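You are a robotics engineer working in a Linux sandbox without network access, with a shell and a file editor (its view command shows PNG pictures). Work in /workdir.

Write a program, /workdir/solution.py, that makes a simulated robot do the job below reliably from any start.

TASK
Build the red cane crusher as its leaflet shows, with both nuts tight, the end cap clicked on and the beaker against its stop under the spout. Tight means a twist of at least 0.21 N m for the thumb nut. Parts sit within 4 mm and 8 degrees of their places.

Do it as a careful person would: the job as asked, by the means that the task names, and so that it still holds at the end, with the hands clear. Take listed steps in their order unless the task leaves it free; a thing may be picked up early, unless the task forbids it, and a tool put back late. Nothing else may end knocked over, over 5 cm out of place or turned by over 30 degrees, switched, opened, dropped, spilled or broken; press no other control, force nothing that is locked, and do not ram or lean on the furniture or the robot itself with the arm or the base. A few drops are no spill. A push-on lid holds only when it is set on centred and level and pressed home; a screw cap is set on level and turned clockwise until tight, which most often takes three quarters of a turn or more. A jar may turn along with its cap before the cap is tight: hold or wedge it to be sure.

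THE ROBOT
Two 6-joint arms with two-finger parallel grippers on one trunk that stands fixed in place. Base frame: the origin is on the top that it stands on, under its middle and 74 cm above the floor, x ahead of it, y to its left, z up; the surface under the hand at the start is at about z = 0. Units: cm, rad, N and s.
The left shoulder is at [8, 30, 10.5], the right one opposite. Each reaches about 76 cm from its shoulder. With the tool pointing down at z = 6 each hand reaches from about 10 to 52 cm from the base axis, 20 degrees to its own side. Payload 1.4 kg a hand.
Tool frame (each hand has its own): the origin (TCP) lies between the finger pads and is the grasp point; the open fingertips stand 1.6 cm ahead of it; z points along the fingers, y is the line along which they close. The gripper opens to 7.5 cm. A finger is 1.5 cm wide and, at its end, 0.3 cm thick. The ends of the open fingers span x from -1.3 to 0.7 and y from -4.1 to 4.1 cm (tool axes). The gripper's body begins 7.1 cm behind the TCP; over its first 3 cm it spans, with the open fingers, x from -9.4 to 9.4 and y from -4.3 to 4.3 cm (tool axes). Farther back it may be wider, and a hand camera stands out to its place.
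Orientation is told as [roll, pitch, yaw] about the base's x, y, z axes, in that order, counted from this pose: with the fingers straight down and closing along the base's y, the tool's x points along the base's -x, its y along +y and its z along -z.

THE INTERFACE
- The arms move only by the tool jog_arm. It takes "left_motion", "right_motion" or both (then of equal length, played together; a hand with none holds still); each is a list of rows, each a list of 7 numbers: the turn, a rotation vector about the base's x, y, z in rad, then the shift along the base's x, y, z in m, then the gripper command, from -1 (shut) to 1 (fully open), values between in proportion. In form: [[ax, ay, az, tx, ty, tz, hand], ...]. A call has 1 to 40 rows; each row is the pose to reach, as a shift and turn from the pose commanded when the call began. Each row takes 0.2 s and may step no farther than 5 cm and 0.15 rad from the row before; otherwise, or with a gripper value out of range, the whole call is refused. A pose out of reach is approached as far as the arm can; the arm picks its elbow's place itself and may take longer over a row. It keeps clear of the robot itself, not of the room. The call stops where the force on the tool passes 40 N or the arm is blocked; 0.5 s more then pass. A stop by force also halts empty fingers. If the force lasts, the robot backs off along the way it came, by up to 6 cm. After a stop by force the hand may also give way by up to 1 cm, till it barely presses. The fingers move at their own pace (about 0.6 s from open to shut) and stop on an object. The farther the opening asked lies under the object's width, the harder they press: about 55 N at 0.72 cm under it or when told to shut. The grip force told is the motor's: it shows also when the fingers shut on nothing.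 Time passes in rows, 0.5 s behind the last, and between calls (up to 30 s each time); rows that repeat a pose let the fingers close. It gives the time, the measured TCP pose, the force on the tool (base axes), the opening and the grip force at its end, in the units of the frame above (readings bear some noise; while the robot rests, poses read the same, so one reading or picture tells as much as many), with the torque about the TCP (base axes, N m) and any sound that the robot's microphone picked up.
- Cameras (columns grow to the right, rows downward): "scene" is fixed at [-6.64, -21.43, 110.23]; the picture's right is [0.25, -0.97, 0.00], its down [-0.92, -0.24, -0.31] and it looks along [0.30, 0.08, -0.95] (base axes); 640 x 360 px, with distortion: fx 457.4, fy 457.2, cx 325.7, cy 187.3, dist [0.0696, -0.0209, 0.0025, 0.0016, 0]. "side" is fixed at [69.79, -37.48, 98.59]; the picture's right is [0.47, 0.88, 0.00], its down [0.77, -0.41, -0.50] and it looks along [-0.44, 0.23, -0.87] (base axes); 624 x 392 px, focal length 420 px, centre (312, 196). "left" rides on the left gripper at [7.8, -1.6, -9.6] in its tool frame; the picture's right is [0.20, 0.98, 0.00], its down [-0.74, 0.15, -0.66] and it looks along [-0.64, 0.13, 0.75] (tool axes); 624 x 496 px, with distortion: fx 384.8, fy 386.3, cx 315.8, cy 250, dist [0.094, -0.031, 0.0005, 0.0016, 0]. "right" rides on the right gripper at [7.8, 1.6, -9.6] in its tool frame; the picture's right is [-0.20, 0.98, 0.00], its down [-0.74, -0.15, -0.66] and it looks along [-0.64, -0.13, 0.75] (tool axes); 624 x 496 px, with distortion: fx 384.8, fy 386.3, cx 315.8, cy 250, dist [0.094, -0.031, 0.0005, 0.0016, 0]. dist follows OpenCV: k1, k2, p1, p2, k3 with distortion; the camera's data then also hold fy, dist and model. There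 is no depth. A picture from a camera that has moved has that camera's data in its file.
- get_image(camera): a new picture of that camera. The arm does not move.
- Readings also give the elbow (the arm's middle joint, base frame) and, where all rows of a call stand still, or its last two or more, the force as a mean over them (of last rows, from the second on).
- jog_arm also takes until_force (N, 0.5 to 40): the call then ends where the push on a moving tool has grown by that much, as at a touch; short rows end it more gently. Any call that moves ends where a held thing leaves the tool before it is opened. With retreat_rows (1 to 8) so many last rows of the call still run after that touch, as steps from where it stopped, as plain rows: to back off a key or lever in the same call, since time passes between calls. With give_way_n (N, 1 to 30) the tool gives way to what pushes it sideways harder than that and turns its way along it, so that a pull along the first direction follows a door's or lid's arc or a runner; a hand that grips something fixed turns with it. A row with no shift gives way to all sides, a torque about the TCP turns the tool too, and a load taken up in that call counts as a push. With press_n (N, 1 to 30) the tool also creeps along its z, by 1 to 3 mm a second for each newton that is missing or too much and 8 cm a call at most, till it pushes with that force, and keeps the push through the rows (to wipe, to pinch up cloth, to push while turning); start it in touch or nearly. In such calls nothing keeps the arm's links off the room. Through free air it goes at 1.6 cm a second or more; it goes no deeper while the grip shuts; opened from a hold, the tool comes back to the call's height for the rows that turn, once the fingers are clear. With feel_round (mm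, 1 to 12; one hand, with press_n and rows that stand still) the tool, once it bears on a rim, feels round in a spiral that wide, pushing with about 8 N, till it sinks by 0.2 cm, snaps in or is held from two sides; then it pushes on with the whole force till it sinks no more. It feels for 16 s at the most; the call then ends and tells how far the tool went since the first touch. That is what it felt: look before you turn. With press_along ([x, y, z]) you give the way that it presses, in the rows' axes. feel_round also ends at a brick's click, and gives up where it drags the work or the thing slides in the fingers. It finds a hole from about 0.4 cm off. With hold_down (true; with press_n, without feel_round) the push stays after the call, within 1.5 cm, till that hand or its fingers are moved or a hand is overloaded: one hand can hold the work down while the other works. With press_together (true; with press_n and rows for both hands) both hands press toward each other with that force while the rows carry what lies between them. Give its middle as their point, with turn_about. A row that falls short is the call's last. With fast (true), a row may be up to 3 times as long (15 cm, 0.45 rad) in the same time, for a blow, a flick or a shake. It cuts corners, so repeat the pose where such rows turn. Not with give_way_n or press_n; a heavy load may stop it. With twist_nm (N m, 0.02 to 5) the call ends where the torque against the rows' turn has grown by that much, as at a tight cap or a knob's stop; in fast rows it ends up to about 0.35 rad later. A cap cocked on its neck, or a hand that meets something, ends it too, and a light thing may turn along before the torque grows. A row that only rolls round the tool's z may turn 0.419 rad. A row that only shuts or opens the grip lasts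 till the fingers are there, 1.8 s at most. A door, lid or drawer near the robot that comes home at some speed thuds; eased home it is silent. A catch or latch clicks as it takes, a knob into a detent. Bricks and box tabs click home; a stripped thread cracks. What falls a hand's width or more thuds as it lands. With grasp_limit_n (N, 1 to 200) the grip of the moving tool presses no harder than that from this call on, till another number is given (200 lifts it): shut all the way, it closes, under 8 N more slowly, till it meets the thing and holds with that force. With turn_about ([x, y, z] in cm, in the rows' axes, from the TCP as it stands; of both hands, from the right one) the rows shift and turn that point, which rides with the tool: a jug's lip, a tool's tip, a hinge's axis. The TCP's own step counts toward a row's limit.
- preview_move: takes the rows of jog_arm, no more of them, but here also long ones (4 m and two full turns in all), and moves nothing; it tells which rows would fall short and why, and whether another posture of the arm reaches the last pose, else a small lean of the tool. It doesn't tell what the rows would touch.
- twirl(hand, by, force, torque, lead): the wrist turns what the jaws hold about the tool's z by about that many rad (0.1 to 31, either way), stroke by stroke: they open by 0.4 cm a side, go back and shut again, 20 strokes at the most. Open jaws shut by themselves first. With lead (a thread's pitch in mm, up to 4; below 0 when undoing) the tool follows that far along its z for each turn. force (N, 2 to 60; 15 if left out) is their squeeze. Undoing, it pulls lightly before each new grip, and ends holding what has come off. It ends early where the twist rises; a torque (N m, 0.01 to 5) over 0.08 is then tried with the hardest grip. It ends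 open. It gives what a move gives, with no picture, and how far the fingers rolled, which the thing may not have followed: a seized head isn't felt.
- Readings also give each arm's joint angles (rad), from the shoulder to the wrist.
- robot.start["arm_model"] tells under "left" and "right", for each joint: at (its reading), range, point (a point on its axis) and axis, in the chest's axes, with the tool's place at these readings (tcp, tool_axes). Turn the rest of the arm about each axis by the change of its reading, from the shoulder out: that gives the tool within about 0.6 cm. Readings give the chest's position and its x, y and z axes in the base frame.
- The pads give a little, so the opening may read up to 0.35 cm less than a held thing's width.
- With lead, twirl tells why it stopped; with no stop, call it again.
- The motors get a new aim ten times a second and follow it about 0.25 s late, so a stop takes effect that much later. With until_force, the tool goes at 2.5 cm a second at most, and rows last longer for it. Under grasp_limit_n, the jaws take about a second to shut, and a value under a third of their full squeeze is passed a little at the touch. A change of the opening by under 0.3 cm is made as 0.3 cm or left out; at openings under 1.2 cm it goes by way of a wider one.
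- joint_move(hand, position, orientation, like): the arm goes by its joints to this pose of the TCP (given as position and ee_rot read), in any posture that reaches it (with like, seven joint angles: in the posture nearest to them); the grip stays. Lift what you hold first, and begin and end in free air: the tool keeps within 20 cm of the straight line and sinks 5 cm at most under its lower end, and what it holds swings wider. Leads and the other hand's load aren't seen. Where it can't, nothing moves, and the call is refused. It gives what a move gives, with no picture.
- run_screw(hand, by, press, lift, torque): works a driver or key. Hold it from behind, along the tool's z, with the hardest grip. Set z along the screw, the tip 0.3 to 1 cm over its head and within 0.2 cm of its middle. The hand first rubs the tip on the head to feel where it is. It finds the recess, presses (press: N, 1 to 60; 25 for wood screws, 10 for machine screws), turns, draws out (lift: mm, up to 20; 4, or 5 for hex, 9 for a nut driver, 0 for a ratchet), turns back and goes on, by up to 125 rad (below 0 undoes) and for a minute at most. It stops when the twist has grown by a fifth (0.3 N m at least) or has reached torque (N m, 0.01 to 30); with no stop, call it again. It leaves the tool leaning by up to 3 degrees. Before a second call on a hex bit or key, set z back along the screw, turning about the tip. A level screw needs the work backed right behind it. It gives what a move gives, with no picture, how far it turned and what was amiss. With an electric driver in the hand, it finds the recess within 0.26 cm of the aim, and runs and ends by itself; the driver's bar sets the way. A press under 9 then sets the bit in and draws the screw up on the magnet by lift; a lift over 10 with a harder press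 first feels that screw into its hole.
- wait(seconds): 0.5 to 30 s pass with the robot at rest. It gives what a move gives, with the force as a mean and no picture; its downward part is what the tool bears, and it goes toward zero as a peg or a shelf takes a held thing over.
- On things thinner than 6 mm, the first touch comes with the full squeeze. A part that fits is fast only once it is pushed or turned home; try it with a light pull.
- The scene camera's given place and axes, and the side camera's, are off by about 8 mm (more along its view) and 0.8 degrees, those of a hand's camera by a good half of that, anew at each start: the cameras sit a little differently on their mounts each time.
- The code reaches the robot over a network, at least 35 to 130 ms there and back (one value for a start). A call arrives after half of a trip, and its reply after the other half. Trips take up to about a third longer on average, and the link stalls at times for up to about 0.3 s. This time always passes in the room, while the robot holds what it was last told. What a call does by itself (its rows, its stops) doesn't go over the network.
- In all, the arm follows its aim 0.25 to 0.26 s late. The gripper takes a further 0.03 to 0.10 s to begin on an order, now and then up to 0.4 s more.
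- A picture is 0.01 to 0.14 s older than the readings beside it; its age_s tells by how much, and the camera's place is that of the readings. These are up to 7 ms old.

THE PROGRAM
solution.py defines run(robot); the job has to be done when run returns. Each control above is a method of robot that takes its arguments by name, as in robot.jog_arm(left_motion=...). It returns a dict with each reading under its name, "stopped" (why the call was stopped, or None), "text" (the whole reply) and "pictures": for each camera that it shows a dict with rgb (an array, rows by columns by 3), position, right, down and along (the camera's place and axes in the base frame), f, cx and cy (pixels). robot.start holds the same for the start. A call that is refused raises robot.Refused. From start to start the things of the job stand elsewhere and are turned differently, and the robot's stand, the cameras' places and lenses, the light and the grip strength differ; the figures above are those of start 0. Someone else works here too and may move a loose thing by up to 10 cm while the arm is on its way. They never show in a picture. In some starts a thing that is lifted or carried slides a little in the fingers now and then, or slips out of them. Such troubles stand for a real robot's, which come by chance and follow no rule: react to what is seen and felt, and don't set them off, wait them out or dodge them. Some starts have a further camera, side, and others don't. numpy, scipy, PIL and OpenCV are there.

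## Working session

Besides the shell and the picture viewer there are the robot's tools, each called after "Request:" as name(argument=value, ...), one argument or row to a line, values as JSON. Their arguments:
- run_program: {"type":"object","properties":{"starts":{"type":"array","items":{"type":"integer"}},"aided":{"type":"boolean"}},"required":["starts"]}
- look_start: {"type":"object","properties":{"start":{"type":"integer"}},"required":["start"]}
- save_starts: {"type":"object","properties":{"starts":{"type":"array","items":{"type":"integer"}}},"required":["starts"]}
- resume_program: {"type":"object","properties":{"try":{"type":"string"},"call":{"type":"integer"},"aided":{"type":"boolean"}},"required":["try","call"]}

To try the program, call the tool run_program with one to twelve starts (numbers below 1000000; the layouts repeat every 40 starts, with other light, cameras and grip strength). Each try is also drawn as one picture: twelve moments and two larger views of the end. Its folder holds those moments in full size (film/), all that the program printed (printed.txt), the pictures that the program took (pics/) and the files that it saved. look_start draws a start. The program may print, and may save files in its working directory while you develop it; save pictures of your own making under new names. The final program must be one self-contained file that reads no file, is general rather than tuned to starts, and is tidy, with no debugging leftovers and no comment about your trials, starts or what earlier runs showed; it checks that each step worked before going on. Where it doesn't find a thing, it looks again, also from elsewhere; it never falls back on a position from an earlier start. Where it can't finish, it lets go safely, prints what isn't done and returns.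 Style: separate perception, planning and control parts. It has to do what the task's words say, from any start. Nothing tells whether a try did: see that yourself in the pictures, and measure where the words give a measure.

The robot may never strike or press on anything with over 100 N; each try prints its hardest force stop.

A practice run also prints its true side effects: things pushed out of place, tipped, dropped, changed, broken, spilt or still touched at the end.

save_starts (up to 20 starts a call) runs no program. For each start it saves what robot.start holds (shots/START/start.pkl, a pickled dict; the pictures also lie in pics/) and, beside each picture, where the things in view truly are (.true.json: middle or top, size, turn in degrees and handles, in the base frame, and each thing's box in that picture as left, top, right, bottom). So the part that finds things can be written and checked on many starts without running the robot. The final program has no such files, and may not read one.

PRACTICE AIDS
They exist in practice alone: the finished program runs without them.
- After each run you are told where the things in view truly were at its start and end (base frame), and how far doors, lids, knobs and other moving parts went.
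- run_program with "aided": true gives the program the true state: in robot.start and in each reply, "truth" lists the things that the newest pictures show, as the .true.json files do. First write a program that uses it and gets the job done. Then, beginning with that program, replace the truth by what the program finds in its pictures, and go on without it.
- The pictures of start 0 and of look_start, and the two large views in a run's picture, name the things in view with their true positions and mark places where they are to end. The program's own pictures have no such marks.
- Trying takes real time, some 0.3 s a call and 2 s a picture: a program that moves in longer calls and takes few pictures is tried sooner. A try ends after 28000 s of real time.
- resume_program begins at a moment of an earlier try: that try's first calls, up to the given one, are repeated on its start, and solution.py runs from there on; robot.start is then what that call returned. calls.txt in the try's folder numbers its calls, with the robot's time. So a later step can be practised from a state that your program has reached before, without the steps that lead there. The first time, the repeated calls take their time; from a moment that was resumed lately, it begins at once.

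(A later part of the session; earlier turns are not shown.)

```bash
cd /workdir && cat src/k_work.py
```

```text
class Worker(Scout):
    """Takes parts up and sets them down, guided by the hands' cameras. `tried` is the hand that last set about such a
    thing, with its posture."""
    tried = None

    def sighted(self, part, picture, span, lying):
        """Corrects the pose of a part, lying or in the air, by a fresh picture. Tells whether that shows it."""
        fit, frame = find_nearby(part, picture, self.scene.screens([part]), span, lying)
        moved = carry(frame.at, part.kind.shape.middle) - part.middle()
        log("sighted", part.kind.name, moved, fit)
        if fit > np.interp(norm(moved), (0.4, 0.9), (0.12, 0.42)):
            part.frame = frame
        return part.frame is frame

    def take(self, leg, alone=True):
        """Shuts a hand on a part in a leg's hold. Unless it is `alone`, the other arm has to stay where it is."""
        part, hand, drive = leg.part, leg.hand, self.drive
        grasp = part.frame.world() @ leg.hold
        self.tried = hand, self.arms[hand].joints_for(grasp)
        opening, back = self.approach(hand, part, leg.grip, grasp)
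        self.go(hand, self.arms[hand].joints_for(shifted(grasp, back)), opening, alone)
        for share, span in ((0.3, 1.0), (0.0, 0.3)):
            before = part.frame.world()
            if not (self.sighted(part, drive.picture(hand), span, alone) or part.seat or not alone):
                raise Missed(f"the {part.kind.name} is not where it was")
            grasp = follows(part.kind, before, part.frame.world(), leg.grip.point) @ grasp
            drive.reach(hand, shifted(grasp, share * back))
        log("at grasp", step_between(drive.tool(hand), grasp)[3:])
        if self.pinch(hand, part, leg.grip) > 0.2 and leg.grip.past:
            drive.fingers(hand, max(opening, drive.opening(hand) + 0.5))
            axis = part.frame.world()[:3, 2]
            drive.reach(hand, shifted(grasp, -0.25 * axis * np.sign(axis @ grasp[:3, 2])))
            self.pinch(hand, part, leg.grip)
        self.take_over(hand, part, leg.grip)

    def pick(self, leg):
        shift = way_off(self.scene, leg.part) if leg.drag is None else leg.drag
        try:
            self.take(leg)
        except Missed:
            self.withdraw(leg.hand)
            self.forget(leg.part)
            raise
        self.drive.load[leg.hand] = leg.part.kind.mass
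        self.drive.reach(leg.hand, shifted(self.drive.tool(leg.hand), shift))

    def hand_over(self, leg):
        """Passes a held part to the other hand, which takes it in a leg's hold."""
        drive, part, taker, giver = self.drive, leg.part, leg.hand, OTHER[leg.hand]
        self.check_hold(giver)
        holds = {giver: inverse(self.in_tool(giver)), taker: leg.hold}
        spaces = {hand: Space(self.arms[hand], self.riding(hand), self.scene.solids()) for hand in HANDS}
        self.go(giver, self.arms[giver].joints_for(meeting_pose(spaces, holds, self.rng) @ holds[giver]))
        self.check_hold(giver)
        at, riding = drive.tool(giver) @ self.in_tool(giver), self.held.pop(giver).frame
        part.loosen(at)
        self.scene.parts.append(part)
        try:
            self.take(leg, False)
        except Trouble:
            with contextlib.suppress(Trouble):
                self.withdraw(taker)
            self.scene.parts.remove(part)
            part.frame, self.held[giver] = riding, part
            raise
        drive.load[taker] = part.kind.mass
        drive.relax(giver)
        drive.fingers(giver, FULL_OPENING)
        drive.reach(giver, drive.tool(giver) @ pose(-5 * Z))
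        self.park(giver)

    def check_hold(self, hand, least=0.14):
        """Finds the held part's pose in the fingers; returns the picture that told it."""
        part = self.held[hand]
        if not self.holds(hand):
            raise Trouble(f"the {part.kind.name} has slipped from the fingers")
        picture = self.drive.picture(hand)
        if find_in_hand(part, picture, self.arms[hand].mount()) < least:
            raise Trouble(f"the {part.kind.name} has shifted in the fingers")
        return picture

    def put(self, hand, rests):
        """Sets the held part down on the table, in the first of the rests that the hand can take it to."""
        drive, arm, kind = self.drive, self.arms[hand], self.held[hand].kind
        self.check_hold(hand, -1.0)
        turns = {0: np.arange(0, 360, 5), 1: np.zeros(1), 12: np.arange(15, 360, 30)}[kind.fold] * DEG
        for let_go, lying in rests:
            with contextlib.suppress(Trouble):
                at = best_pose(arm, self.scene.solids(), self.in_tool(hand), drive.opening(hand) + 0.9,
                               let_go @ spin(turns), (0.1 * Z, 2.5 * Z))
                break
        else:
            raise Trouble(f"no place to set the {kind.name} down")
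        tool = at @ inverse(self.in_tool(hand))
        self.tried = hand, arm.joints_for(tool)
        self.go(hand, arm.joints_for(shifted(tool, 2.5 * Z)))
        drive.reach(hand, shifted(tool, -0.25 * Z), 3.0)
        log("put", step_between(tool, drive.tool(hand))[3:])
        part = self.let_go(hand, 1.4)
        drive.play(hand, [drive.wish[hand]] * 4)
        part.frame.at = lying @ inverse(let_go) @ at if kind.fold else lying
        self.withdraw(hand)
        if not np.allclose(let_go, lying):
            self.forget(part)

    def put_aside(self, hand):
        part = self.held[hand]
        self.put(hand, itertools.chain(rests_for(self.scene, part), topples_for(self.scene, part, self.rng)))


class Fitting:
    """Brings the part that a hand holds into its seat, while the other hand's camera watches."""

    def __init__(self, worker, hand, seat):
        self.worker, self.hand, self.seat = worker, hand, seat
        self.drive, self.scene, self.arm, self.part = worker.drive, worker.scene, worker.arms[hand], worker.held[hand]
        self.out = self.scene.base.frame.at[:3, :3] @ seat.out
        self.seated, self.watched = None, False
        self.places = (np.array([(x, 0, 0) for x, _ in STUDS]) if seat.kind is PLATE
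                       else 0.7 * heading(np.arange(4) * np.pi / 2))

    def mesh_turn(self, at):
        """The least turn with which a gear in a pose meshes with the gear on the long shaft."""
        mate = next((part for part in self.scene.parts if part.kind is GEAR and part.seat
                     and part.seat.shaft is ROLL_SEATS[0]), None)
        if mate is None or self.seat.kind is not GEAR:
            return 0.0
        between = np.arctan2(*(at[:3, 3] - mate.middle())[1::-1])
        return wrap(2 * between - yaw_of(mate.frame.world()) - yaw_of(at) + np.pi / 12, np.pi / 6)

    def posture(self, distance):
        return self.arm.joints_for(shifted(self.seated, distance * self.out))

    def arrive(self):
        """Takes the part to where it waits before the first gate, and the other camera to a view of it."""
        worker, hand, seat = self.worker, self.hand, self.seat
        worker.check_hold(hand)
        turns = np.zeros(1) if seat.kind.fold == 1 else np.arange(96) * np.pi / 48
        poses = self.scene.base.frame.at @ pose(seat.place) @ spin(turns)
        poses = poses @ spin(np.array([self.mesh_turn(at) for at in poses]))
        at = best_pose(self.arm, self.scene.solids(), worker.in_tool(hand), self.drive.opening(hand), poses,
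                       way_in(self.scene, seat))
        self.seated = at @ inverse(worker.in_tool(hand))
        worker.tried = hand, self.posture(seat.gates[0])
        waiting = np.array([self.posture(seat.gates[0] + more) for more in (0.8, 1.1, 1.4, 1.7)])
        merits = worker.space(hand).clearance(waiting, 0.8) + 0.02 * np.arange(4) * (self.arm.room(waiting) > 0.04)
        worker.go(hand, waiting[merits.argmax()])
        self.watch(at)

    def watch(self, at):
        worker, hand, other, seat = self.worker, self.hand, OTHER[self.hand], self.seat
        postures = [self.drive.joints(hand), self.posture(seat.gates[0] / 2), self.posture(seat.drop)]
        middles, radii = (np.concatenate(each) for each in zip(*[worker.balls(hand, q) for q in postures]))
        space = Space(worker.arms[other], hand_balls(other, FULL_OPENING), self.scene.solids(), (middles, radii))
        points = np.concatenate([carry(at, self.places) + (gate + more) * self.out
                                 for gate, more in ((seat.gates[0], 0.8), (seat.gates[0], 0.0), (seat.gates[-1], 0.0))])
        eye = carry(self.drive.tool(hand), self.arm.mount()[:3, 3])
        for q in side_views(space, self.drive.lenses[other], self.drive.balls(hand), points, eye, self.scene.screens(),
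                            self.drive.joints(other), worker.rng):
            with contextlib.suppress(Trouble):
                if travel_between(q, self.drive.joints(other)) > 0.02:
                    worker.go(other, q, FULL_OPENING, tidy=False)
                self.watched = True
                return
        worker.make_room(hand, postures)

    def measure(self, gate):
        """Finds in fresh pictures the tool's pose, as the arm's model has it, in which the part is seated. Tells how
        far the hindmost of the part's places has still to go."""
        part, seat, base = self.part, self.seat, self.scene.base
        pictures = [self.worker.check_hold(self.hand)]
        if self.watched:
            pictures.append(self.drive.picture(OTHER[self.hand]))
        modelled = pictures[0].frame.at
        if find_crusher(self.scene, pictures, part)[base][0] < 0.3:
            raise Trouble("the crusher is not where it was")
        into_model = modelled @ inverse(pictures[0].frame.at)
        goal = base.frame.at @ pose(seat.place)
        if seat.shaft and gate == seat.gates[0]:
            top = seat.place[2] + gate - seat.shaft.place[2]
            goal = shifted(goal, (carry(self.scene.fitted(seat.shaft).frame.world(), top * Z) - goal[:3, 3]) * [1, 1, 0])
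        at = inverse(goal) @ part.frame.world()
        log("off", at[:3, 3], "tilt", at[:2, 2] / DEG, "yaw", yaw_of(at) / DEG)
        move = follows(part.kind, part.frame.world(), goal, (0, 0, 0))
        move = turn_about(goal[:3, 3], rot_about(Z, self.mesh_turn(move @ part.frame.world()))) @ move
        self.seated = into_model @ move @ inverse(into_model) @ self.drive.tool(self.hand)
        places = carry(part.frame.world(), self.places)
        log("to go", (places - carry(move, places)) @ self.out)
        return np.max((places - carry(move, places)) @ self.out)

    def offset(self):
        """How far the part has still to go along its way, and its shift across the way."""
        origin = self.worker.in_tool(self.hand)[:3, 3]
        offset = carry(self.drive.tool(self.hand), origin) - carry(self.seated, origin)
        return offset @ self.out, offset - (offset @ self.out) * self.out

    def slide(self, distance):
        """Moves the part on to a distance from its seat, a short way at a time, till something stops it."""
        while True:
            aim = max(distance, self.offset()[0] - 1.8)
            self.drive.reach(self.hand, shifted(self.seated, aim * self.out), 3.5)
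            log("slide", aim, *self.offset(), self.drive.readings[self.hand + "_ft_force"])
            if aim == distance or self.offset()[0] > aim + 1.0:
                return

    def run_up(self, gate):
        """The distance from the seat at which the hand best sets out for a gate."""
        distances = gate + np.array((0.3, 0.6, 0.9, 1.2) if gate == self.seat.gates[0] else (0.3, 0.6))
        postures = np.array([self.posture(distance) for distance in distances])
        space = Space(self.arm, hand_balls(self.hand, self.drive.opening(self.hand)), self.scene.solids())
        return distances[np.argmax(space.clearance(postures, 0.2) + 0.05 * distances * (self.arm.room(postures) > 0.02))]

    def peck(self, gate, distance, aside):
        """Draws the part back from a gate and moves it on to a distance from its seat, shifted aside."""
        drive, hand = self.drive, self.hand
        up = drive.line(hand, shifted(self.seated, aside + self.run_up(gate) * self.out), step=0.7)
        down = drive.line(hand, shifted(self.seated, aside + distance * self.out), self.arm.tool(up[-1]), 0.5)
        drive.play(hand, [*up, up[-1], *down])

    def enter(self, gate):
        """Gets the part past one of its seat's gates. After a miss it aims anew, and then a little round about."""
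        drive, hand, seat, aside = self.drive, self.hand, self.seat, np.zeros(3)
        low = max(gate - 0.7, seat.drop - 0.2)
        if gate != seat.gates[0]:
            self.slide(gate + 0.5)
        for misses in range(7):
            if misses or gate == seat.gates[0] or seat.kind in (GEAR, PLATE):
                self.measure(gate)
            if misses:
                self.peck(gate, gate + 0.3, 0 * Z)
                aside = 0.15 * (misses > 1) * np.cross(heading(2.5 * misses), self.out) - 0.7 * self.offset()[1]
            self.peck(gate, low, aside)
            if gate - 0.35 <= self.offset()[0] < gate - 0.05:
                drive.reach(hand, shifted(self.seated, aside + (low - 0.35) * self.out), 2.5)
            log("peck", gate, *self.offset(), drive.readings[hand + "_ft_force"], drive.opening(hand))
            if self.offset()[0] < gate - 0.35:
                plain = not misses and norm(self.offset()[1]) < 0.35 and (seat.kind, gate) != (PLATE, seat.gates[-1])
                if plain or self.measure(gate) < gate - 0.15 and norm(self.offset()[1]) < 0.6:
                    return
            drive.reach(hand, shifted(drive.tool(hand), max(gate + 0.4 - self.offset()[0], 0.2) * self.out), 3.5)
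        raise Trouble(f"the {seat.kind.name} does not go in")

    def insert(self):
        """Brings the part into its seat and lets it go. If it does not go in, it is drawn back."""
        worker, seat = self.worker, self.seat
        self.arrive()
        self.drive.sounds.clear()
        try:
            for gate in seat.gates:
                self.enter(gate)
            self.slide(seat.drop - 0.25)
            if seat.kind is CAP:
                self.press()
        except Trouble as trouble:
            log("  in fitting:", trouble)
            if worker.holds(self.hand):
                self.drive.push[self.hand] = np.zeros(3)
                self.drive.reach(self.hand, shifted(self.seated, (seat.gates[0] + 0.8) * self.out), 3.5)
                raise
        worker.let_go(self.hand).sit(seat, self.scene.base)
        worker.withdraw(self.hand)

    def press(self):
        """Pushes the part home, harder and harder, till it snaps."""
        drive, hand = self.drive, self.hand
        for force in range(6, 52, 3):
            if {"snap", "click"} & {*drive.sounds}:
                return
            drive.push[hand] = -force * self.out
            drive.play(hand, [self.posture(0.0)] * 3)
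            log("press", force, *self.offset(), drive.readings[hand + "_ft_force"], drive.sounds)
        raise Trouble(f"the {self.seat.kind.name} does not snap on")


class Screwing:
    """Turns a thumb nut down its stud, stroke by stroke, with a leaning hand."""
    OPEN, TWIST = 4.1, 0.42

    def __init__(self, worker, nut):
        self.worker, self.drive, self.scene, self.nut = worker, worker.drive, worker.scene, nut
        self.at = self.scene.base.frame.at @ pose((*nut.seat.place[:2], PLATE_TOP + 0.2))
        solids = self.scene.solids([nut])
        plans = {hand: longest_stroke(Space(worker.arms[hand], hand_balls(hand, self.OPEN), solids), self.at)
                 for hand in HANDS}
        self.hand = min(plans, key=lambda hand: plans[hand][0])
        self.tools = plans[self.hand][1]
        if self.tools is None:
            raise Trouble("no hand can turn the thumb nut")
        self.arm = worker.arms[self.hand]
        log("stroke", self.hand, 7.5 * (len(self.tools) - 1), np.arccos(-self.tools[0][2, 2]) / DEG, plans[self.hand][0])

    def sight(self):
        """Finds the nut's height over the plate, and sets the stroke about the nut as the hand's camera sees it."""
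        picture = self.drive.picture(self.hand)
        modelled, self.nut.frame.cov = picture.frame.at, doubt(np.array([0.5, 0.5, 1]) * DEG, (0.03, 0.03, 0.3))
        find_crusher(self.scene, [picture])
        at = modelled @ inverse(picture.frame.at) @ self.scene.base.frame.at
        shift = carry(at, (*self.nut.seat.place[:2], PLATE_TOP + 0.2)) - self.at[:3, 3]
        self.at, self.tools = shifted(self.at, shift), shifted(self.tools, shift)
        log("nut", shift, self.nut.frame.at[2, 3] - PLATE_TOP)
        return self.nut.frame.at[2, 3] - PLATE_TOP

    def arrive(self):
        worker, grasp = self.worker, self.tools[len(self.tools) // 2]
        worker.tried = self.hand, self.arm.joints_for(grasp)
        worker.make_room(self.hand, self.arm.joints_for(self.tools))
        back = worker.approach(self.hand, self.nut, NUT.grips[0], grasp)[1]
        worker.go(self.hand, self.arm.joints_for(shifted(grasp, back)), self.OPEN)
        self.sight()
        self.drive.reach(self.hand, self.tools[len(self.tools) // 2])
        self.swing_back()

    def postures(self, step):
        """The stroke's postures, a step of turn apart."""
        turns = -np.arange(0, (len(self.tools) - 1) * np.pi / 24, step)
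        return self.arm.joints_for(turn_about(self.at[:3, 3], rot_about(Z, turns)) @ self.tools[0])

    def swing_back(self):
        """Opens the fingers and takes them back to the stroke's start."""
        self.drive.relax(self.hand)
        self.drive.fingers(self.hand, self.OPEN)
        postures = self.postures(7.5 * DEG)
        self.drive.play(self.hand, postures[travel_between(postures, self.drive.joints(self.hand)).argmin()::-1])

    def grip(self):
        self.drive.fingers(self.hand, 2.0)
        if not 2.4 < self.drive.opening(self.hand) < 3.2:
            self.drive.fingers(self.hand, self.OPEN)
            raise Trouble("the fingers did not get the thumb nut")

    def twist(self):
        return self.drive.readings[f"{self.hand}_moment"][2]

    def run_down(self):
        """Turns the nut till it bears on the plate. Returns the twist that the arm reads when the nut runs free."""
        free, height, turned, stops = [0.05], self.sight(), 0.0, 0
        for _ in range(90):
            self.grip()
            stopped = self.drive.play(self.hand, self.postures((6 if height > 0.25 else 3) * DEG), twist_nm=0.25)
            free += [self.twist()] * (not stopped)
            self.swing_back()
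            turned, stops = turned + len(self.tools) * np.pi / 24, stops + 1 if stopped else 0
            if stopped or turned > 2.5 * np.pi:
                before, height, turned = height, self.sight(), 0.0
                if stopped and height < (0.1 if stops < 3 else 0.33):
                    return np.median(free)
                if not stopped and height > max(before - 0.04, 0.3):
                    break
        if height > THREAD - 0.15:
            self.nut.loosen(self.nut.frame.world())
        raise Trouble("the thumb nut does not run down its stud")

    def tighten(self):
        self.arrive()
        wanted = self.run_down() + self.TWIST
        for _ in range(4):
            self.grip()
            for posture in self.postures(2 * DEG):
                if self.drive.play(self.hand, [posture] * 2) or self.twist() > wanted:
                    break
            twist = self.twist()
            log("twist", twist, wanted)
            self.drive.relax(self.hand)
            self.drive.fingers(self.hand, self.OPEN)
            if twist > wanted:
                self.nut.frame.at, self.nut.frame.cov = pose((*self.nut.seat.place[:2], PLATE_TOP)), doubt(0.01, 0.03)
                return
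            self.swing_back()
        raise Trouble("the thumb nut does not get tight")
```

```bash
cd /workdir && ls runs/029_start43 | head; ls runs/029_start43 | grep -c . ; sed -n '740,840p' runs/029_start43/log.txt | sed -e 's/  */ /g;s/\[ /[/g;s/ \]/]/g' | cut -c1-150 | grep -v "^sighted\|^view\|^measure\| v0" | head -70; cat dev/vv.py | head -30
```

```text
calls.txt
ck_1217_s19.pkl
ck_1239_end.pkl
ck_180_s00.pkl
ck_203_s01.pkl
ck_226_s02.pkl
ck_250_s03.pkl
ck_274_s04.pkl
ck_297_s05.pkl
ck_317_s06.pkl
140
to go [2.64 2.63 2.64 2.65]
peck 0.78 0.74 [0.36 0.2 0.] [0.8, 2.0, 2.2] 2.25
hold 0.61 [-0.04 -0.13 0.08 0.05 -0.01 -0.09]
off [-0.06 0.46 1.19] tilt [0.82 -0.94] yaw -139.08
to go [1.19 1.17 1.19 1.2]
peck 0.78 0.64 [0.28 0.28 0.] [-0.4, -1.0, 3.8] 2.25
hold 0.69 [-0.03 -0.15 0.08 0.03 0.01 -0.05]
off [-0.23 0.53 1.36] tilt [2.39 -1.8] yaw -139.73
to go [1.37 1.32 1.35 1.39]
peck 0.78 0.14 [-0.05 0.02 -0.] [0.8, 0.1, 2.0] 2.25
hold 0.51 [-0.03 0.42 0.07 0.01 0. -0.01]
off [0.08 0.07 0.18] tilt [0.42 -0.16] yaw -140.13
to go [0.18 0.18 0.18 0.19]
slide -0.25 0.16 [0.24 0.06 0.] [-1.3, -1.4, 0.5]
press 6 -0.07 [0.1 -0.05 0.] [-0.1, -0.1, 8.9] []
press 9 -0.32 [0.13 -0.17 0.] [-1.1, -0.4, 11.9] []
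press 12 -0.63 [-0.04 -0.21 0.] [0.1, -0.6, 13.7] []
 ! 1167 jog_arm [('heard', 'snap')]
press 15 -1.25 [-0.11 -0.4 0.] [1.9, 2.5, 14.4] ['snap']
VERIFY end cap 0.68 95.35 [-0. 0.1 0.05] [0.58 -0.27] -140.01
miss left [0.5 -0.45 -0.5 0.32 0.32 0.09] [-1.1, 2.4, -2.7]
VERIFY crank 0.17 268.65 [0.05 -0. -0.01] [5.07 -0.3] -1.7
VERIFY crank 0.21 177.54 [0.01 0.1 -0.07] [-4.46 -1.34] 175.16
VERIFY crank 0.18 235.68 [0.01 0.01 0.42] [2.06 -2.93] -71.3
VERIFY crank 0.16 132.63 [0.09 -0.03 -0.09] [0.39 5.24] 106.79
VERIFY crank 0.24 291.46 [-0.04 -0.02 0.03] [3.72 2.32] 20.91
 v100
 v101
VERIFY crank 0.23 110.98 [-0.08 0.05 -0.16] [-2.67 -0.98] -148.73
miss left [0.39 -0.18 -0.44 0.27 0.36 -0.05] [0.0, -0.9, 0.4]
 v102
 v103
VERIFY crank 0.26 322.4 [-0.04 0.07 -0.07] [5.05 -0.47] 3.37
 v104
 v105
VERIFY crank 0.22 210.03 [0.12 0. 0.18] [-1.54 -2.33] -114.3
 v106
 v107
VERIFY crank 0.22 234.18 [0.05 0.07 -0.16] [4.16 -0.42] 1.62
== checkpoint 1217 s19 t=2669 cpu=351
real 5752
plan beaker 0.3 1.5
LEG 19 beaker left [26.9 30.68 3.58] -30.0 (0, 0, 3.4) False None 1.82
at grasp [0.36 0.24 0.18]
closed beaker -0.29 10.8
hold 0.57 [-0.28 -0.9 -0.16 0.07 -0.02 -0.04]
miss left [0.13 -0.16 -0.58 0.29 0.34 0.21] [0.9, 2.6, -0.9]
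side view 0.59 3
hold 0.73 [0.1 -0.41 0.06 0.02 0.01 0.07]
 v108
off [0.27 -2.56 0.12] tilt [-0.54 0.35] yaw 172.97
to go [2.56 2.56 2.56 2.56]
peck 0.9 0.37 [0.01 -0.06 0.08] [-1.5, 2.4, 2.0] 4.75
slide -0.25 -0.09 [0.01 -0.07 0.11] [-1.2, 0.6, 3.1]
 v109
VERIFY beaker 0.61 228.81 [0.12 -0.15 0.06] [-0.34 1.34] 173.73
== checkpoint 1239 end t=2722 cpu=357
miss left [0.09 -0.06 -0.73 0.33 0.35 0.15] [-0.4, 0.1, -1.0]
miss left [-0.06 0.87 -0.4 0.42 0.35 0.03] [0.6, 0.6, 1.4]
import sys,glob
from PIL import Image
run=sys.argv[1];fs=[glob.glob(f'/workdir/runs/{run}/v{int(n):03d}*')[0] for n in sys.argv[2:]]
ims=[Image.open(f) for f in fs]
W=max(i.width for i in ims);H=sum(i.height for i in ims)
o=Image.new('RGB',(W,H));y=0
for i in ims:o.paste(i,(0,y));y+=i.height
o.save('/workdir/tmp/a.png')
```

```bash
cd /workdir && cat src/c_shape.py
```

```text
# ======================================================================================================================
# The kit
# ======================================================================================================================

class Shape:
    """A part as solids: `rough` ones to keep clear of, `fine` ones whose edges are matched with pictures."""

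    def __init__(self, fine, rough=None, rings=(), lines=(), pitch=0.16):
        """Further edges may be given: `rings` as (x, y, z, radius, outward z), `lines` as (a, b, outward)."""
        self.fine, self.rough, self.pitch = fine, rough or fine, pitch
        rows = [edge for solid in fine if not solid.smooth for edge in self._edges_of(solid)]
        rows = np.concatenate([np.zeros((0, 10))] + rows)
        turn = np.linspace(0, 2 * np.pi, 8, endpoint=False)[:, None] + np.pi / 8
        around = np.cos(turn) * rows[:, None, 6:9] + np.sin(turn) * np.cross(rows[:, 3:6], rows[:, 6:9])[:, None]
        free = ~np.any([solid.holds(rows[:, None, :3] + 0.04 * around) for solid in fine], 0)
        rows[:, 6:9] = unit((around * free[..., None]).sum(1))
        rows = [rows[np.isin(free.sum(1), (1, 2, 3, 5, 6, 7))]]
        for x, y, z, radius, outward in rings:
            rows.append(self._ring((x, y), radius, z))
            rows[-1][:, 6:9] = outward * Z
        self.sides = [(s, inverse(s.at), self._line(*(np.outer((-1, 1), Z) * s.half), X)) for s in fine if s.round]
        self.creases = np.concatenate(rows + [self._line(*np.array(line, float)) for line in lines])
        points = self.creases[:, :3]
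        self.middle = (points.min(0) + points.max(0)) / 2
        self.size = norm(points - self.middle).max()

    def _ring(self, middle, radius, z):
        count = max(14, int(2 * np.pi * radius / self.pitch))
        out = heading(np.arange(count) * 2 * np.pi / count)
        return np.c_[(*middle, z) + radius * out, np.cross(Z, out), out, np.full(count, 2 * np.pi * radius / count)]

    def _line(self, a, b, out):
        count = int(norm(b - a) / self.pitch + 0.013) + 1
        share = (np.arange(count)[:, None] + 0.5) / count
        return np.c_[a + (b - a) * share, np.tile([*unit(b - a), *out, norm(b - a) / count], (count, 1))]

    @staticmethod
    def placed(rows, t):
        turned = (rows[:, :9].reshape(-1, 3) @ t[:3, :3].T).reshape(-1, 9)
        turned[:, :3] += t[:3, 3]
        return np.hstack([turned, rows[:, 9:]])

    def _edges_of(self, solid):
        circles = list(solid.bores) + [(0, 0, solid.half[0])] * solid.round
        edges = [self._ring((x, y), r, end * solid.half[2]) for x, y, r in circles for end in (-1, 1)]
        if not solid.round:
            for axis, a, b in itertools.product(range(3), (-1, 1), (-1, 1)):
                ends = [np.roll([end, a, b], axis) * solid.half for end in (-1, 1)]
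                edges.append(self._line(*ends, np.roll(Y, axis)))
        return [self.placed(rows, solid.at) for rows in edges]

    def edges(self, eye):
        """Rows (point, tangent, outward direction, length) of the creases and of the outlines seen from `eye`."""
        rows = [self.creases]
        for solid, into, line in self.sides:
            x, y, _ = carry(into, eye)
            swing = np.arccos(min(1.0, solid.half[0] / np.hypot(x, y)))
            for angle in np.arctan2(y, x) + np.array([-swing, swing]):
                side = line.copy()
                side[:, 6:8] = np.cos(angle), np.sin(angle)
                side[:, :2] = side[:, 6:8] * solid.half[0]
                rows.append(self.placed(side, solid.at))
        return np.concatenate(rows)


@dataclass(eq=False)
class Grip:
    """The fingers close across `width` about a point of a part, which then lies about `depth` ahead of the TCP. Where
    `past` is given, the fingertips reach just so far past that point along the part's axis, from its top and from its
    bottom. With `slack`, the part may turn in the fingers and so be narrower by that much."""
    point: tuple
    width: float
    depth: float = 1.0
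    past: tuple = None
    effort: float = 0.0
    turns: int = 24
    slack: float = 0.0


@dataclass(eq=False)
class Kind:
    """A kind of part, with its z along its axis. `signs` tell how it looks, its tints first, `rests` the tilts about its x
    in which it lies, and `fold` tells how often it repeats about its axis (0 if it is round). `puts` holds the tilts in
    which it may be let go on the table, each with the tilt that it then takes."""
    name: str
    shape: Shape
    signs: tuple = ()
    rests: tuple = (0,)
    fold: int = 0
    grips: tuple = ()
    puts: tuple = ((0, 0),)
    mass: float = 0.02

    def __post_init__(self):
        rim = np.concatenate([heading(np.arange(16) * np.pi / 8) + end * Z for end in (-1, 1)])
        self.hulls = [carry(s.at, (rim if s.round else lattice(*[(-1, 1)] * 3)) * s.half) for s in self.shape.rough]
        self.corners = np.concatenate(self.hulls)
        self.balls = np.concatenate([_balls_of(solid) for solid in self.shape.rough])
        self.centre = np.average([s.at[:3, 3] for s in self.shape.rough], 0, [s.half.prod() for s in self.shape.rough])

    def resting(self, axes, middle, level):
        """The pose in which the part, so turned, stands on a level with its middle over a point."""
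        origin = np.r_[middle[:2], 0] - axes @ self.shape.middle
        origin[2] = level - (self.corners @ axes[2]).min()
        return pose(origin, axes)


def _balls_of(solid):
    radius = min(solid.half.min(), 1.2)
    counts = np.ceil(2 * (solid.half - radius) / max(radius, 0.6) - 0.01).astype(int) + 1
    points = lattice(*[np.linspace(radius - half, half - radius, n) for half, n in zip(solid.half, counts)])
    if solid.round:
        points[:, :2] *= np.abs(points[:, :2]).max(1, keepdims=True) / np.maximum(norm(points[:, :2], True), 1e-9)
    return np.c_[carry(solid.at, points), np.full(len(points), 1.15 * radius)]


SOCKETS = ((-3.1, 1.55), (3.1, 1.55), (0.0, 4.85))
STUDS = ((-8.2, 3.2), (8.2, 3.2))
BOARD_TOP, BASE_TOP, TRAY_FLOOR, SOCKET_TOP, STUD_TOP = 1.2, 1.6, 8.0, 9.2, 18.6
PLATE_TOP, THREAD = 17.1, 0.75
STOP_MIDDLE = np.array([0.0, -5.62, 0.0])
CARD_LEAN, SHEET_DEPTH = 30 * DEG, 19.7


def _base_shape():
    fine = [block((-11.5, 11.5), (-9, 9), (0, BASE_TOP)), block((-7, 7), (0.45, 5.95), (BASE_TOP, 7)),
            block((-10.5, 10.5), (-1.3, 7.7), (7, TRAY_FLOOR)), block((-1.3, 1.3), (-4, -1.3), (7.7, 7.95)),
            block((-10.5, 10.5), (7.4, 7.7), (TRAY_FLOOR, 8.7))]
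    for side in (-1, 1):
        fine += [block((10.2 * side, 10.5 * side), (-1.3, 7.4), (TRAY_FLOOR, 8.7)),
                 block((1.0 * side, 10.2 * side), (-1.3, -1.0), (TRAY_FLOOR, 8.7)),
                 block((1.1 * side, 1.3 * side), (-4, -1.3), (7.95, 8.2))]
    fine += [tube(0.4, TRAY_FLOOR, STUD_TOP, at=at) for at in STUDS]
    fine += [tube(1.41, TRAY_FLOOR, SOCKET_TOP, 0.92, at) for at in SOCKETS]
    stop = [block((2.63, 2.93), (-1.18, 1.18), (BASE_TOP, 2.35)).moved(pose(STOP_MIDDLE) @ spin(k * np.pi / 4))
            for k in range(5)]
    return Shape(fine, fine + stop, pitch=0.3)


def _roll_shape(top):
    return Shape([tube(0.59, 0, 1.5), tube(2.14, 1.5, 7.4), tube(0.59, 7.4, top)], pitch=0.2)


def _gear_shape():
    tooth = np.array([[1.82, -0.29, 0], [2.2, -0.23, 0], [2.55, -0.09, 0]])
    outline = np.concatenate([carry(spin(k * np.pi / 6), np.r_[tooth, tooth[::-1] * [1, -1, 1]]) for k in range(12)])
    sides = list(zip(outline, np.roll(outline, -1, 0)))
    teeth = [block((1.7, 2.45), (-0.15, 0.15), (0, 1), smooth=True).moved(spin(k * np.pi / 6)) for k in range(12)]
    return Shape([tube(1.2, 1, 2, 0.63), tube(1.82, 0, 1, 0.63, smooth=True)] + teeth,
                 [tube(1.2, 1, 2), tube(2.55, 0, 1)], rings=[(0, 0, 0, 0.6, -1)],
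                 lines=[(a, b, unit(np.cross(b - a, Z))) for a, b in sides] + [(a + Z, b + Z, Z) for a, b in sides])


def _crank_shape():
    end = (8.8, 0)
    arm = [tube(1.3, 0, 2, 0.62), block((1, 8.8), (-0.73, 0.73), (0.4, 1.3)), tube(1, 0, 1.6, at=end)]
    handle = [tube(r, z0, z1, at=end, smooth=True) for r, z0, z1 in ((0.85, 1.6, 2.8), (1.1, 2.8, 5.4), (1, 5.4, 6.25))]
    return Shape(arm + handle, arm + [tube(1.15, 1.6, 6.6, at=end)], rings=[(*end, 6.6, 0.6, 1)], pitch=0.2)


def _plate_shape():
    holes = [(x, y - 3.2, 0.46) for x, y in STUDS] + [(x, y - 3.2, 0.93) for x, y in SOCKETS]
    return Shape([block((-10, 10), (-3, 3), (0, 0.8), holes)], pitch=0.2)


def _stand_shape():
    """A leaflet's stand: the card leans towards +x, over the foot sheet, on two gussets."""
    lean = pose(axes=rot_about(Y, CARD_LEAN))
    card = block((0, 0.3), (-21.1, 21.1), (0, 30.6)).moved(lean)
    sheet = block((0, SHEET_DEPTH), (-21.1, 21.1), (0, 0.25))
    tip, top = np.array([18.6, 0, 0.25]), carry(lean, (0.3, 0, 24.2))
    slope = pose(tip, rot_onto(Z, unit(top - tip)))
    pieces = [(slope, (-13, 0), (-1, 9)), (slope, (-6.9, 0), (9, 15)), (slope, (-2, 0), (15, 20)), (lean, (0, 5), (3, 19))]
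    gussets = [block(xs, (y - 0.15, y + 0.15), zs).moved(at) for y in (-12.7, 12.7) for at, xs, zs in pieces]
    return Shape([card, sheet], [card, sheet] + gussets, pitch=0.5,
                 lines=[(top + y * Y, tip + y * Y, unit([1, 0, 0.3])) for y in (-12.7, 12.7)])


BASE = Kind("base", _base_shape())
BUSH = Kind("bush", Shape([tube(0.87, 0, 1.1, 0.63), tube(1.25, 1.1, 1.55, 0.63, smooth=True),
                           tube(1.25, 1.1, 1.7, 0.78)], [tube(0.87, 0, 1.1), tube(1.25, 1.1, 1.7)]),
            ("brass",), (0, 180, 71, 90), 0,
            [Grip((0, 0, 1.4), 2.5, past=(0.68, 0.18)), Grip((0, 0, 0.45), 1.74, past=(0.3, 0.5), effort=0.2),
             Grip((0, 0, 1.4), 2.5, 1.3, past=(0.1, 0.1), effort=5.0)],
            ((0, 0), (71, 71), (103, 71)))
SHORT_ROLL = Kind("short roll", _roll_shape(11.3), ("grey", "black", "ribbed", "thick"), (0, 90), 0,
                  [Grip((0, 0, 5.0), 4.28, 0.0), Grip((0, 0, 6.4), 4.28, 0.4), Grip((0, 0, 9.3), 1.18, 0.0, effort=0.3),
                   Grip((0, 0, 3.2), 4.28, 1.25, effort=6.0), Grip((0, 0, 5.6), 4.28, 1.25, effort=6.0),
                   Grip((0, 0, 2.3), 4.28, 1.25, effort=8.0), Grip((0, 0, 8.6), 1.18, effort=4.0),
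                   Grip((0, 0, 10.6), 1.18, effort=4.0), Grip((0, 0, 0.6), 1.18, 1.25, effort=8.0)],
                  ((90, 90),), 0.3)
LONG_ROLL = Kind("long roll", _roll_shape(14.4), SHORT_ROLL.signs, (0, 90), 0,
                 SHORT_ROLL.grips + [Grip((0, 0, 12.0), 1.18, 0.4, effort=0.4)], ((90, 90),), 0.3)
ROLLS = (SHORT_ROLL, LONG_ROLL)
RIBS = Shape([tube(2.1, 1.9, 7.0, smooth=True)], pitch=0.3,
             lines=[(2.1 * out + 1.9 * Z, 2.1 * out + 7 * Z, out) for out in heading(np.arange(18) * np.pi / 9)])
SLEEVE = Kind("sleeve", Shape([tube(0.94, 0, 8.3, 0.55)]), ("black", "grey", "thin"), (0, 90), 0,
              [Grip((0, 0, 6.6), 1.88, 0.4), Grip((0, 0, 4.2), 1.88)], ((0, 0), (90, 90)), 0.03)
PLATE = Kind("top plate", _plate_shape(), ("red",), (0,), 1,
             [Grip((x, 0, 0.4), 6.0, past=(0.65, 0.65), turns=2) for x in (0, -3, 3, -6.6, 6.6)]
             + [Grip((x, 0, 0.4), 6.0, past=(0.27, 0.27), effort=3.0, turns=2) for x in (0, -3, 3)], mass=0.17)
NUT = Kind("thumb nut", Shape([tube(0.87, 0, 0.5, 0.5), tube(1.47, 0.5, 1.5, 0.42)]), ("brass",), (0, 90, 55, 180), 0,
           [Grip((0, 0, 1.0), 2.9, past=(0.65, 0.35))], ((0, 0), (20, 0), (90, 90), (103, 90)))
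GEAR = Kind("gear", _gear_shape(), ("black", "grey"), (0, 180, 24, 150, 90), 12,
            [Grip((0, 0, 1.6), 2.4, past=(0.5, 0.3))], ((0, 0), (30, 0), (90, 90)), 0.03)
CRANK = Kind("crank", _crank_shape(), ("grey",), (0, 85, -85), 1,
             [Grip((0, 0, 1.3), 2.6, past=(0.9, 0.5)), Grip((8.8, 0, 4.2), 2.2, effort=4.0),
              Grip((8.8, 0, 3.3), 2.2, 1.3, effort=8.0)],
             ((0, 0), (89, 89), (-89, -89)), 0.06)
CAP = Kind("end cap", Shape([tube(1.2, 0, 1.25)], [tube(1.2, 0, 1.6)], rings=[(0, 0, 0, 0.66, -1)]), ("black",),
           (0, 180, 90), 0, [Grip((0, 0, 0.75), 2.4, past=(0.5, 0.55))], ((0, 0), (20, 0), (90, 90), (103, 90)))
BEAKER = Kind("beaker", Shape([tube(2.52, 0, 0.2, smooth=True), tube(2.52, 0, 4.8, 2.37)], [tube(2.52, 0, 4.8)],
                              pitch=0.25), ("grey",), (0, 25, 90), 0,
              [Grip((0, 0, 3.4), 5.04, 0.4), Grip((0, 0, 4.2), 5.04, 1.25, effort=4.0, turns=48)],
              ((0, 0), (20, 0), (90, 90)))
TILE = block((-14, 14), (-14, 14), (0, BOARD_TOP))
TILE_CORE = block((-13.8, 13.8), (-13.8, 13.8), (0, BOARD_TOP - 0.25))
BOARDS = {1: Shape([TILE] + [tube(1.6, BOARD_TOP, 2.9, 0.66, (9.05, y)) for y in (-8.5, 0, 8.5)], pitch=0.3),
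          -1: Shape([TILE], [TILE] + [block((6.3, 13.7), (y - 0.5, y + 0.5), (1.2, 2.2)) for y in (-5, 5)], pitch=0.3)}
STAND = _stand_shape()


@dataclass(eq=False)
class Seat:
    """A part's place in the base's frame, to which it comes from the direction `out`. On its way it enters or passes
    something at each of the distances in `gates`, and it falls the last `drop` on its own. `shaft` is the seat of the
    roll over whose shaft it goes, and `droop` the angle by which it then hangs towards its x."""
    kind: Kind
    place: tuple
    gates: tuple
    drop: float = 0.0
    shaft: object = None
    out: tuple = (0, 0, 1)
    droop: float = 0.0

    def at(self, turn):
        """The pose of the seated part, turned so far about its axis."""
        return pose(self.place, rot_about(Z, turn) @ rot_about(Y, self.droop))

    def offset(self, at):
        """How far a part's pose lies before the seat, and how far beside its way."""
        offset = at[:3, 3] - self.place
        return offset @ self.out, norm(np.cross(offset, self.out))


ROLL_SEATS = [Seat(kind, (*at, 8.3), (1.5,)) for kind, at in zip((LONG_ROLL, SHORT_ROLL, SHORT_ROLL), SOCKETS[::-1])]


def _on_shaft(kind, roll, z, gates=(), drop=0.0, droop=0.0):
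    top = roll.place[2] + roll.kind.corners[:, 2].max()
    return Seat(kind, (*roll.place[:2], z), (top - z, *gates), drop, roll, droop=droop)


SEATS = ([Seat(BUSH, (*roll.place[:2], 8.1), (1.1,), 0.45) for roll in ROLL_SEATS] + ROLL_SEATS
         + [Seat(SLEEVE, (*at, TRAY_FLOOR), (STUD_TOP - TRAY_FLOOR,)) for at in STUDS]
         + [Seat(PLATE, (0, 3.2, 16.3), (6.4, 3.3, 2.3))]
         + [_on_shaft(BUSH, roll, 16.0, (1.1,), 0.45) for roll in ROLL_SEATS]
         + [Seat(NUT, (*at, PLATE_TOP + THREAD), (STUD_TOP - PLATE_TOP - THREAD,)) for at in STUDS]
         + [_on_shaft(GEAR, roll, 17.7, (1.0,) * (roll.kind is SHORT_ROLL)) for roll in ROLL_SEATS]
         + [_on_shaft(CRANK, ROLL_SEATS[0], 19.9, droop=3.7 * DEG), _on_shaft(CAP, ROLL_SEATS[0], 21.92),
            Seat(BEAKER, (0, -5.6, BASE_TOP + 0.1), (0.9,), out=(0, -0.995, 0.1))])
COUNTS = {seat.kind: sum(other.kind is seat.kind for other in SEATS) for seat in SEATS}
```

```bash
cd /workdir && ls runs/029_start43/pics | wc -l; ls runs/029_start43/*.png runs/029_start43/film 2>/dev/null | head -30; python3 dev/vv.py 029_start43 74 75; grep -n "^10[0-3][0-9]\b" runs/029_start43/calls.txt | cut -c1-100 | head -5
```

```text
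708
runs/029_start43/film.png

runs/029_start43/film:
00_0s.png
01_50s.png
02_120s.png
03_233s.png
04_407s.png
05_652s.png
06_1000s.png
07_1239s.png
08_1529s.png
09_1891s.png
10_2339s.png
11_2741s.png
1000:1000 2184.7 s jog_arm
1001:1001 2184.8 s get_image
1002:1002 2190.5 s jog_arm
1003:1003 2199.5 s jog_arm
1004:1004 2200.9 s jog_arm
```

View /workdir/tmp/a.png

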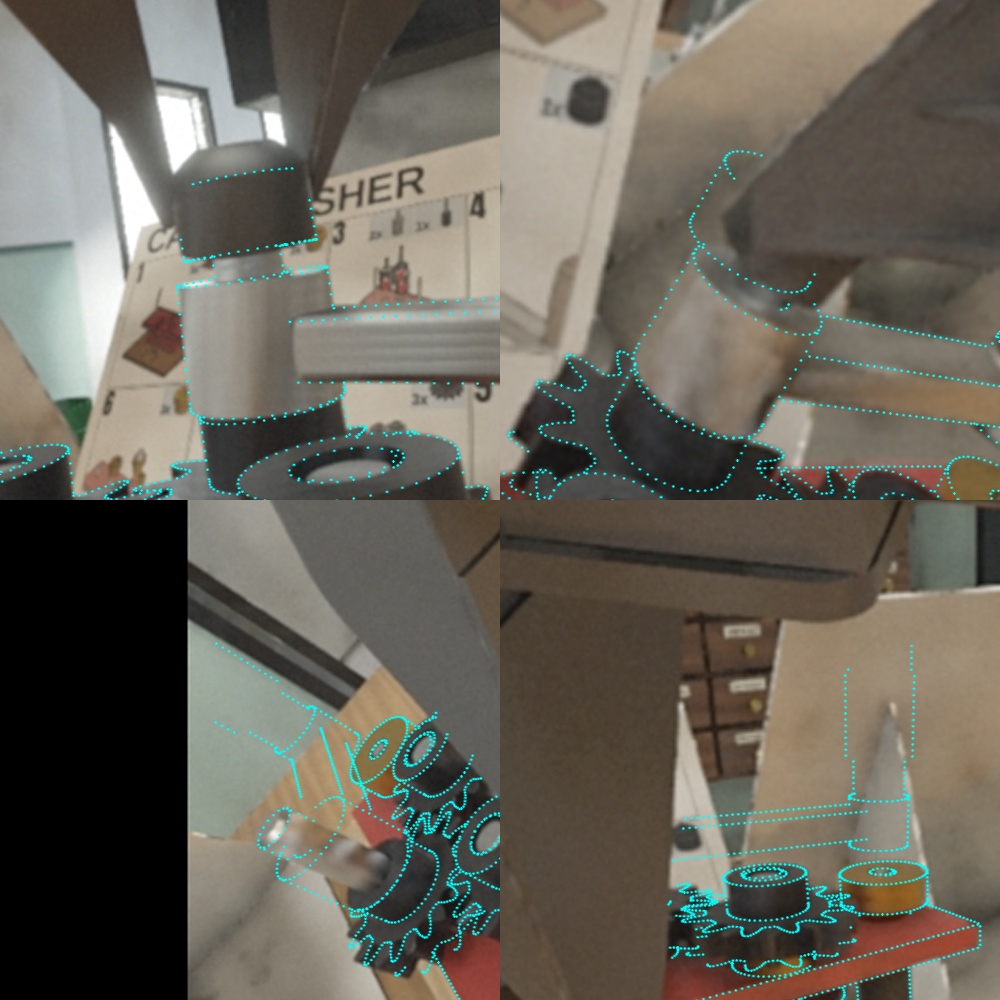

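```bash
cd /workdir && cat src/i_drive.py; for d in runs/02[4-9]_start*; do grep -h "^press" $d/log.txt | awk -v d=$(basename $d) '/snap|click/{print d, $0}' | sed -e 's/  */ /g;s/\[ /[/g;s/ \]/]/g'; done | cut -c1-100; grep -c "does not snap" runs/02[4-9]_start*/log.txt | grep -v ":0"
```

```text
# ======================================================================================================================
# Control: moving the arms
# ======================================================================================================================

class Driver:
    """Moves the arms, keeps their readings and takes their pictures. Postures are true joints unless called read."""
    STIFFNESS = np.array([250.0, 250.0, 250.0, 10.0, 10.0, 10.0])
    LAG = np.array([0.05, 0.1, 0.1, 0.28, 0.25, 0.3]) * DEG

    def __init__(self, robot):
        self.robot, self.readings = robot, dict(robot.start)
        self.lenses = {hand: robot.start["pictures"][hand] for hand in HANDS}
        self.arms, self.drawn = ({hand: Arm(hand) for hand in HANDS} for _ in range(2))
        self.aim = {hand: self.read(hand) for hand in HANDS}
        self.lead = {hand: np.zeros(6) for hand in HANDS}
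        self.push = {hand: np.zeros(3) for hand in HANDS}
        self.asked = dict.fromkeys(HANDS, FULL_OPENING)
        self.load = dict.fromkeys(HANDS, 0.0)
        self.wish = {hand: self.joints(hand) for hand in HANDS}
        self.sounds = []

    def read(self, hand):
        axes = Rotation.from_euler("xyz", self.readings[f"{hand}_ee_rot"]).as_matrix() @ TOOL_DOWN
        return self.drawn[hand].joints_for(pose(self.readings[f"{hand}_position"], axes))

    def joints(self, hand):
        return self.arms[hand].true_joints(self.read(hand), self.load[hand])

    def give(self, hand, q):
        """By how much the load and the push keep the joints from their aims."""
        arm = self.arms[hand]
        pushing = self.push[hand] @ arm.jacobian(q, arm.tool(q)[..., :3, 3])[..., 3:, :] / 100
        return (arm.torques(q, self.load[hand]) - arm.torques(q) - pushing) / self.STIFFNESS

    def relax(self, hand):
        """Aims the arm where it is, so that it neither bears nor presses on anything."""
        q = self.joints(hand)
        self.load[hand], self.push[hand] = 0.0, np.zeros(3)
        self.play(hand, [q] * 2)

    def tool(self, hand):
        return self.arms[hand].tool(self.joints(hand))

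    def opening(self, hand):
        return self.readings[f"{hand}_opening"]

    def balls(self, hand):
        return self.arms[hand].balls(self.joints(hand), hand_balls(hand, self.opening(hand)))

    def picture(self, hand):
        shot = self.robot.get_image(camera=hand)["pictures"][hand]
        frame = Frame(self.tool(hand) @ self.arms[hand].mount(), doubt(0.2 * DEG, 0.08))
        return Picture(shot, hand, self.read(hand), frame, [self.balls(each) for each in HANDS])

    def play(self, hand, postures, openings=None, **options):
        """Aims at one posture after the other, 0.2 s each. Returns why the arm stopped early, or None."""
        postures = np.array(postures)
        if np.isnan(postures).any():
            raise Trouble(f"the {hand} arm cannot reach there")
        aims = self.arms[hand].read_joints(postures, self.load[hand]) - self.give(hand, postures)
        for aim, step in zip(aims, np.diff(postures, axis=0, prepend=[self.wish[hand]])):
            self.lead[hand] = np.clip(self.lead[hand] + step, -self.LAG, self.LAG)
            aim[:] = np.clip(aim + self.lead[hand], JOINT_LOW - 0.012, JOINT_HIGH + 0.012)
        self.wish[hand] = postures[-1]
        openings = np.broadcast_to(self.asked[hand] if openings is None else openings, len(aims))
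        steps = step_between(*(self.drawn[hand].tool(q) for q in (np.r_[[self.aim[hand]], aims[:-1]], aims)))
        counts = np.ceil(np.maximum(norm(steps[:, :3]) / 0.135, norm(steps[:, 3:]) / 4.5) + 1e-9).astype(int)
        aims = np.concatenate([np.linspace(a, b, count + 1)[1:]
                               for a, b, count in zip([self.aim[hand], *aims], aims, counts)])
        openings = np.repeat(np.clip(openings, 0, FULL_OPENING), counts)
        for first in range(0, len(aims), 40):
            part = slice(first, first + 40)
            rows = step_between(self.drawn[hand].tool(self.aim[hand]), self.drawn[hand].tool(aims[part]))
            rows = np.c_[rows[:, :3], rows[:, 3:] / 100, 2 * openings[part] / FULL_OPENING - 1]
            try:
                reply = self.robot.jog_arm(**{f"{hand}_motion": rows.tolist()}, **options)
            except self.robot.Refused as refusal:
                raise Trouble(f"a move of the {hand} arm was refused ({refusal})") from refusal
            self.readings = {**self.readings, **reply}
            self.sounds += [reply["heard"]] if reply.get("heard") else []
            self.aim[hand], self.asked[hand] = aims[part][-1], openings[part][-1]
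            stopped = reply["stopped"] or next((key for key in reply if "as far as" in key or "short" in key), None)
            if stopped:
                self.aim[hand], self.wish[hand] = self.read(hand), self.joints(hand)
                return stopped
        return None

    def fingers(self, hand, opening):
        self.play(hand, [self.wish[hand]] * 3, opening)

    def follow(self, hand, way, speed=20.0, opening=None):
        """Goes along postures in free air at about `speed` cm a second, slowing down at each of them."""
        if len(way) < 2:
            return
        postures = []
        for a, b in zip(way, way[1:]):
            sweep = np.abs(b - a) @ [35, 30, 28, 20, 15, 10]
            count = int(np.ceil(0.62 * sweep / (0.2 * speed))) + 1
            share = np.linspace(0, 1, count + 1)[1:, None]
            postures += list(a + (b - a) * (0.4 * share + 0.6 * share ** 2 * (3 - 2 * share)))
        stopped = self.play(hand, postures + [way[-1]], opening) or self.true_up(hand)
        if stopped:
            raise Trouble(f"the {hand} arm stopped on its way ({stopped})")

    def true_up(self, hand):
        """If an arm in free air rests well off its aim, the robot has moved that aim; this sets it right again."""
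        miss = step_between(self.tool(hand), self.arms[hand].tool(self.wish[hand]))
        if norm(miss[3:]) > 0.45: log("miss", hand, miss * [57, 57, 57, 1, 1, 1], self.readings[f"{hand}_ft_force"])
        if max(norm(miss[3:]), 15 * norm(miss[:3])) < 0.7 or norm(self.readings[f"{hand}_ft_force"]) > 12:
            return None
        self.aim[hand] = self.aim[hand] + self.joints(hand) - self.wish[hand]
        return self.play(hand, [self.wish[hand]] * 2)

    def line(self, hand, goal, start=None, step=0.5):
        """The postures that take the tool straight to a pose."""
        arm = self.arms[hand]
        start = arm.tool(self.wish[hand]) if start is None else start
        whole = step_between(start, goal)
        count = int(max(norm(whole[3:]), 12 * norm(whole[:3])) / step) + 1
        q = arm.joints_for(nudged(start, whole * np.linspace(0, 1, count + 1)[1:, None]))
        if arm.room(q).min() < -0.01:
            raise Trouble(f"the {hand} arm cannot reach along its line")
        return q

    def reach(self, hand, goal, speed=5.0):
        """Takes the tool straight to a pose nearby."""
        stopped = self.play(hand, self.line(hand, goal, step=0.2 * speed))
        if stopped:
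            raise Trouble(f"the {hand} arm stopped on its way ({stopped})")


027_start12 press 18 -0.46 [-0.3 0.03 0.] [1.1, -0.1, 22.2] ['snap']
027_start20 press 9 0.12 [0.01 -0.23 -0.] [-0.4, 0.3, 14.9] ['snap']
027_start28 press 24 0.07 [0.35 0.19 0.] [-1.0, -1.4, 3.2] ['snap']
027_start29 press 15 -1.02 [-0.54 -0.04 -0.] [0.0, 1.6, 17.1] ['snap']
027_start31 press 24 0.09 [-0.04 -0.36 0.] [-1.6, 4.7, 3.4] ['snap']
028_start0 press 24 -0.7 [0.2 -0.91 -0.] [2.9, 1.4, 25.7] ['snap']
028_start22 press 15 -1.17 [0.08 -0.25 -0.] [1.6, 2.4, 17.6] ['snap']
028_start31 press 24 -0.12 [0.08 0.16 -0.] [-1.9, -2.2, 3.3] ['snap']
028_start32 press 21 0.02 [-0.01 0.37 0.] [-0.5, -1.7, 3.4] ['snap']
029_start41 press 12 -0.61 [-0.4 -0.23 -0.] [0.4, 1.1, 11.6] ['snap']
029_start43 press 15 -1.25 [-0.11 -0.4 0.] [1.9, 2.5, 14.4] ['snap']
029_start45 press 18 -0.78 [-0.27 -0.31 -0.] [0.0, 1.1, 17.9] ['snap']
029_start73 press 15 -1.0 [-0.04 -0.45 0.] [-0.1, -0.7, 15.5] ['snap']
029_start75 press 15 -0.31 [-0.39 0.08 0.] [-0.2, 0.6, 15.9] ['snap']
029_start78 press 15 -0.44 [-0.28 -0.13 0.] [-1.3, -0.2, 17.2] ['snap']
029_start79 press 12 -0.29 [0.03 -0.29 0.] [0.3, 1.2, 15.0] ['snap']
runs/029_start41/log.txt:2
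runs/029_start43/log.txt:2
```

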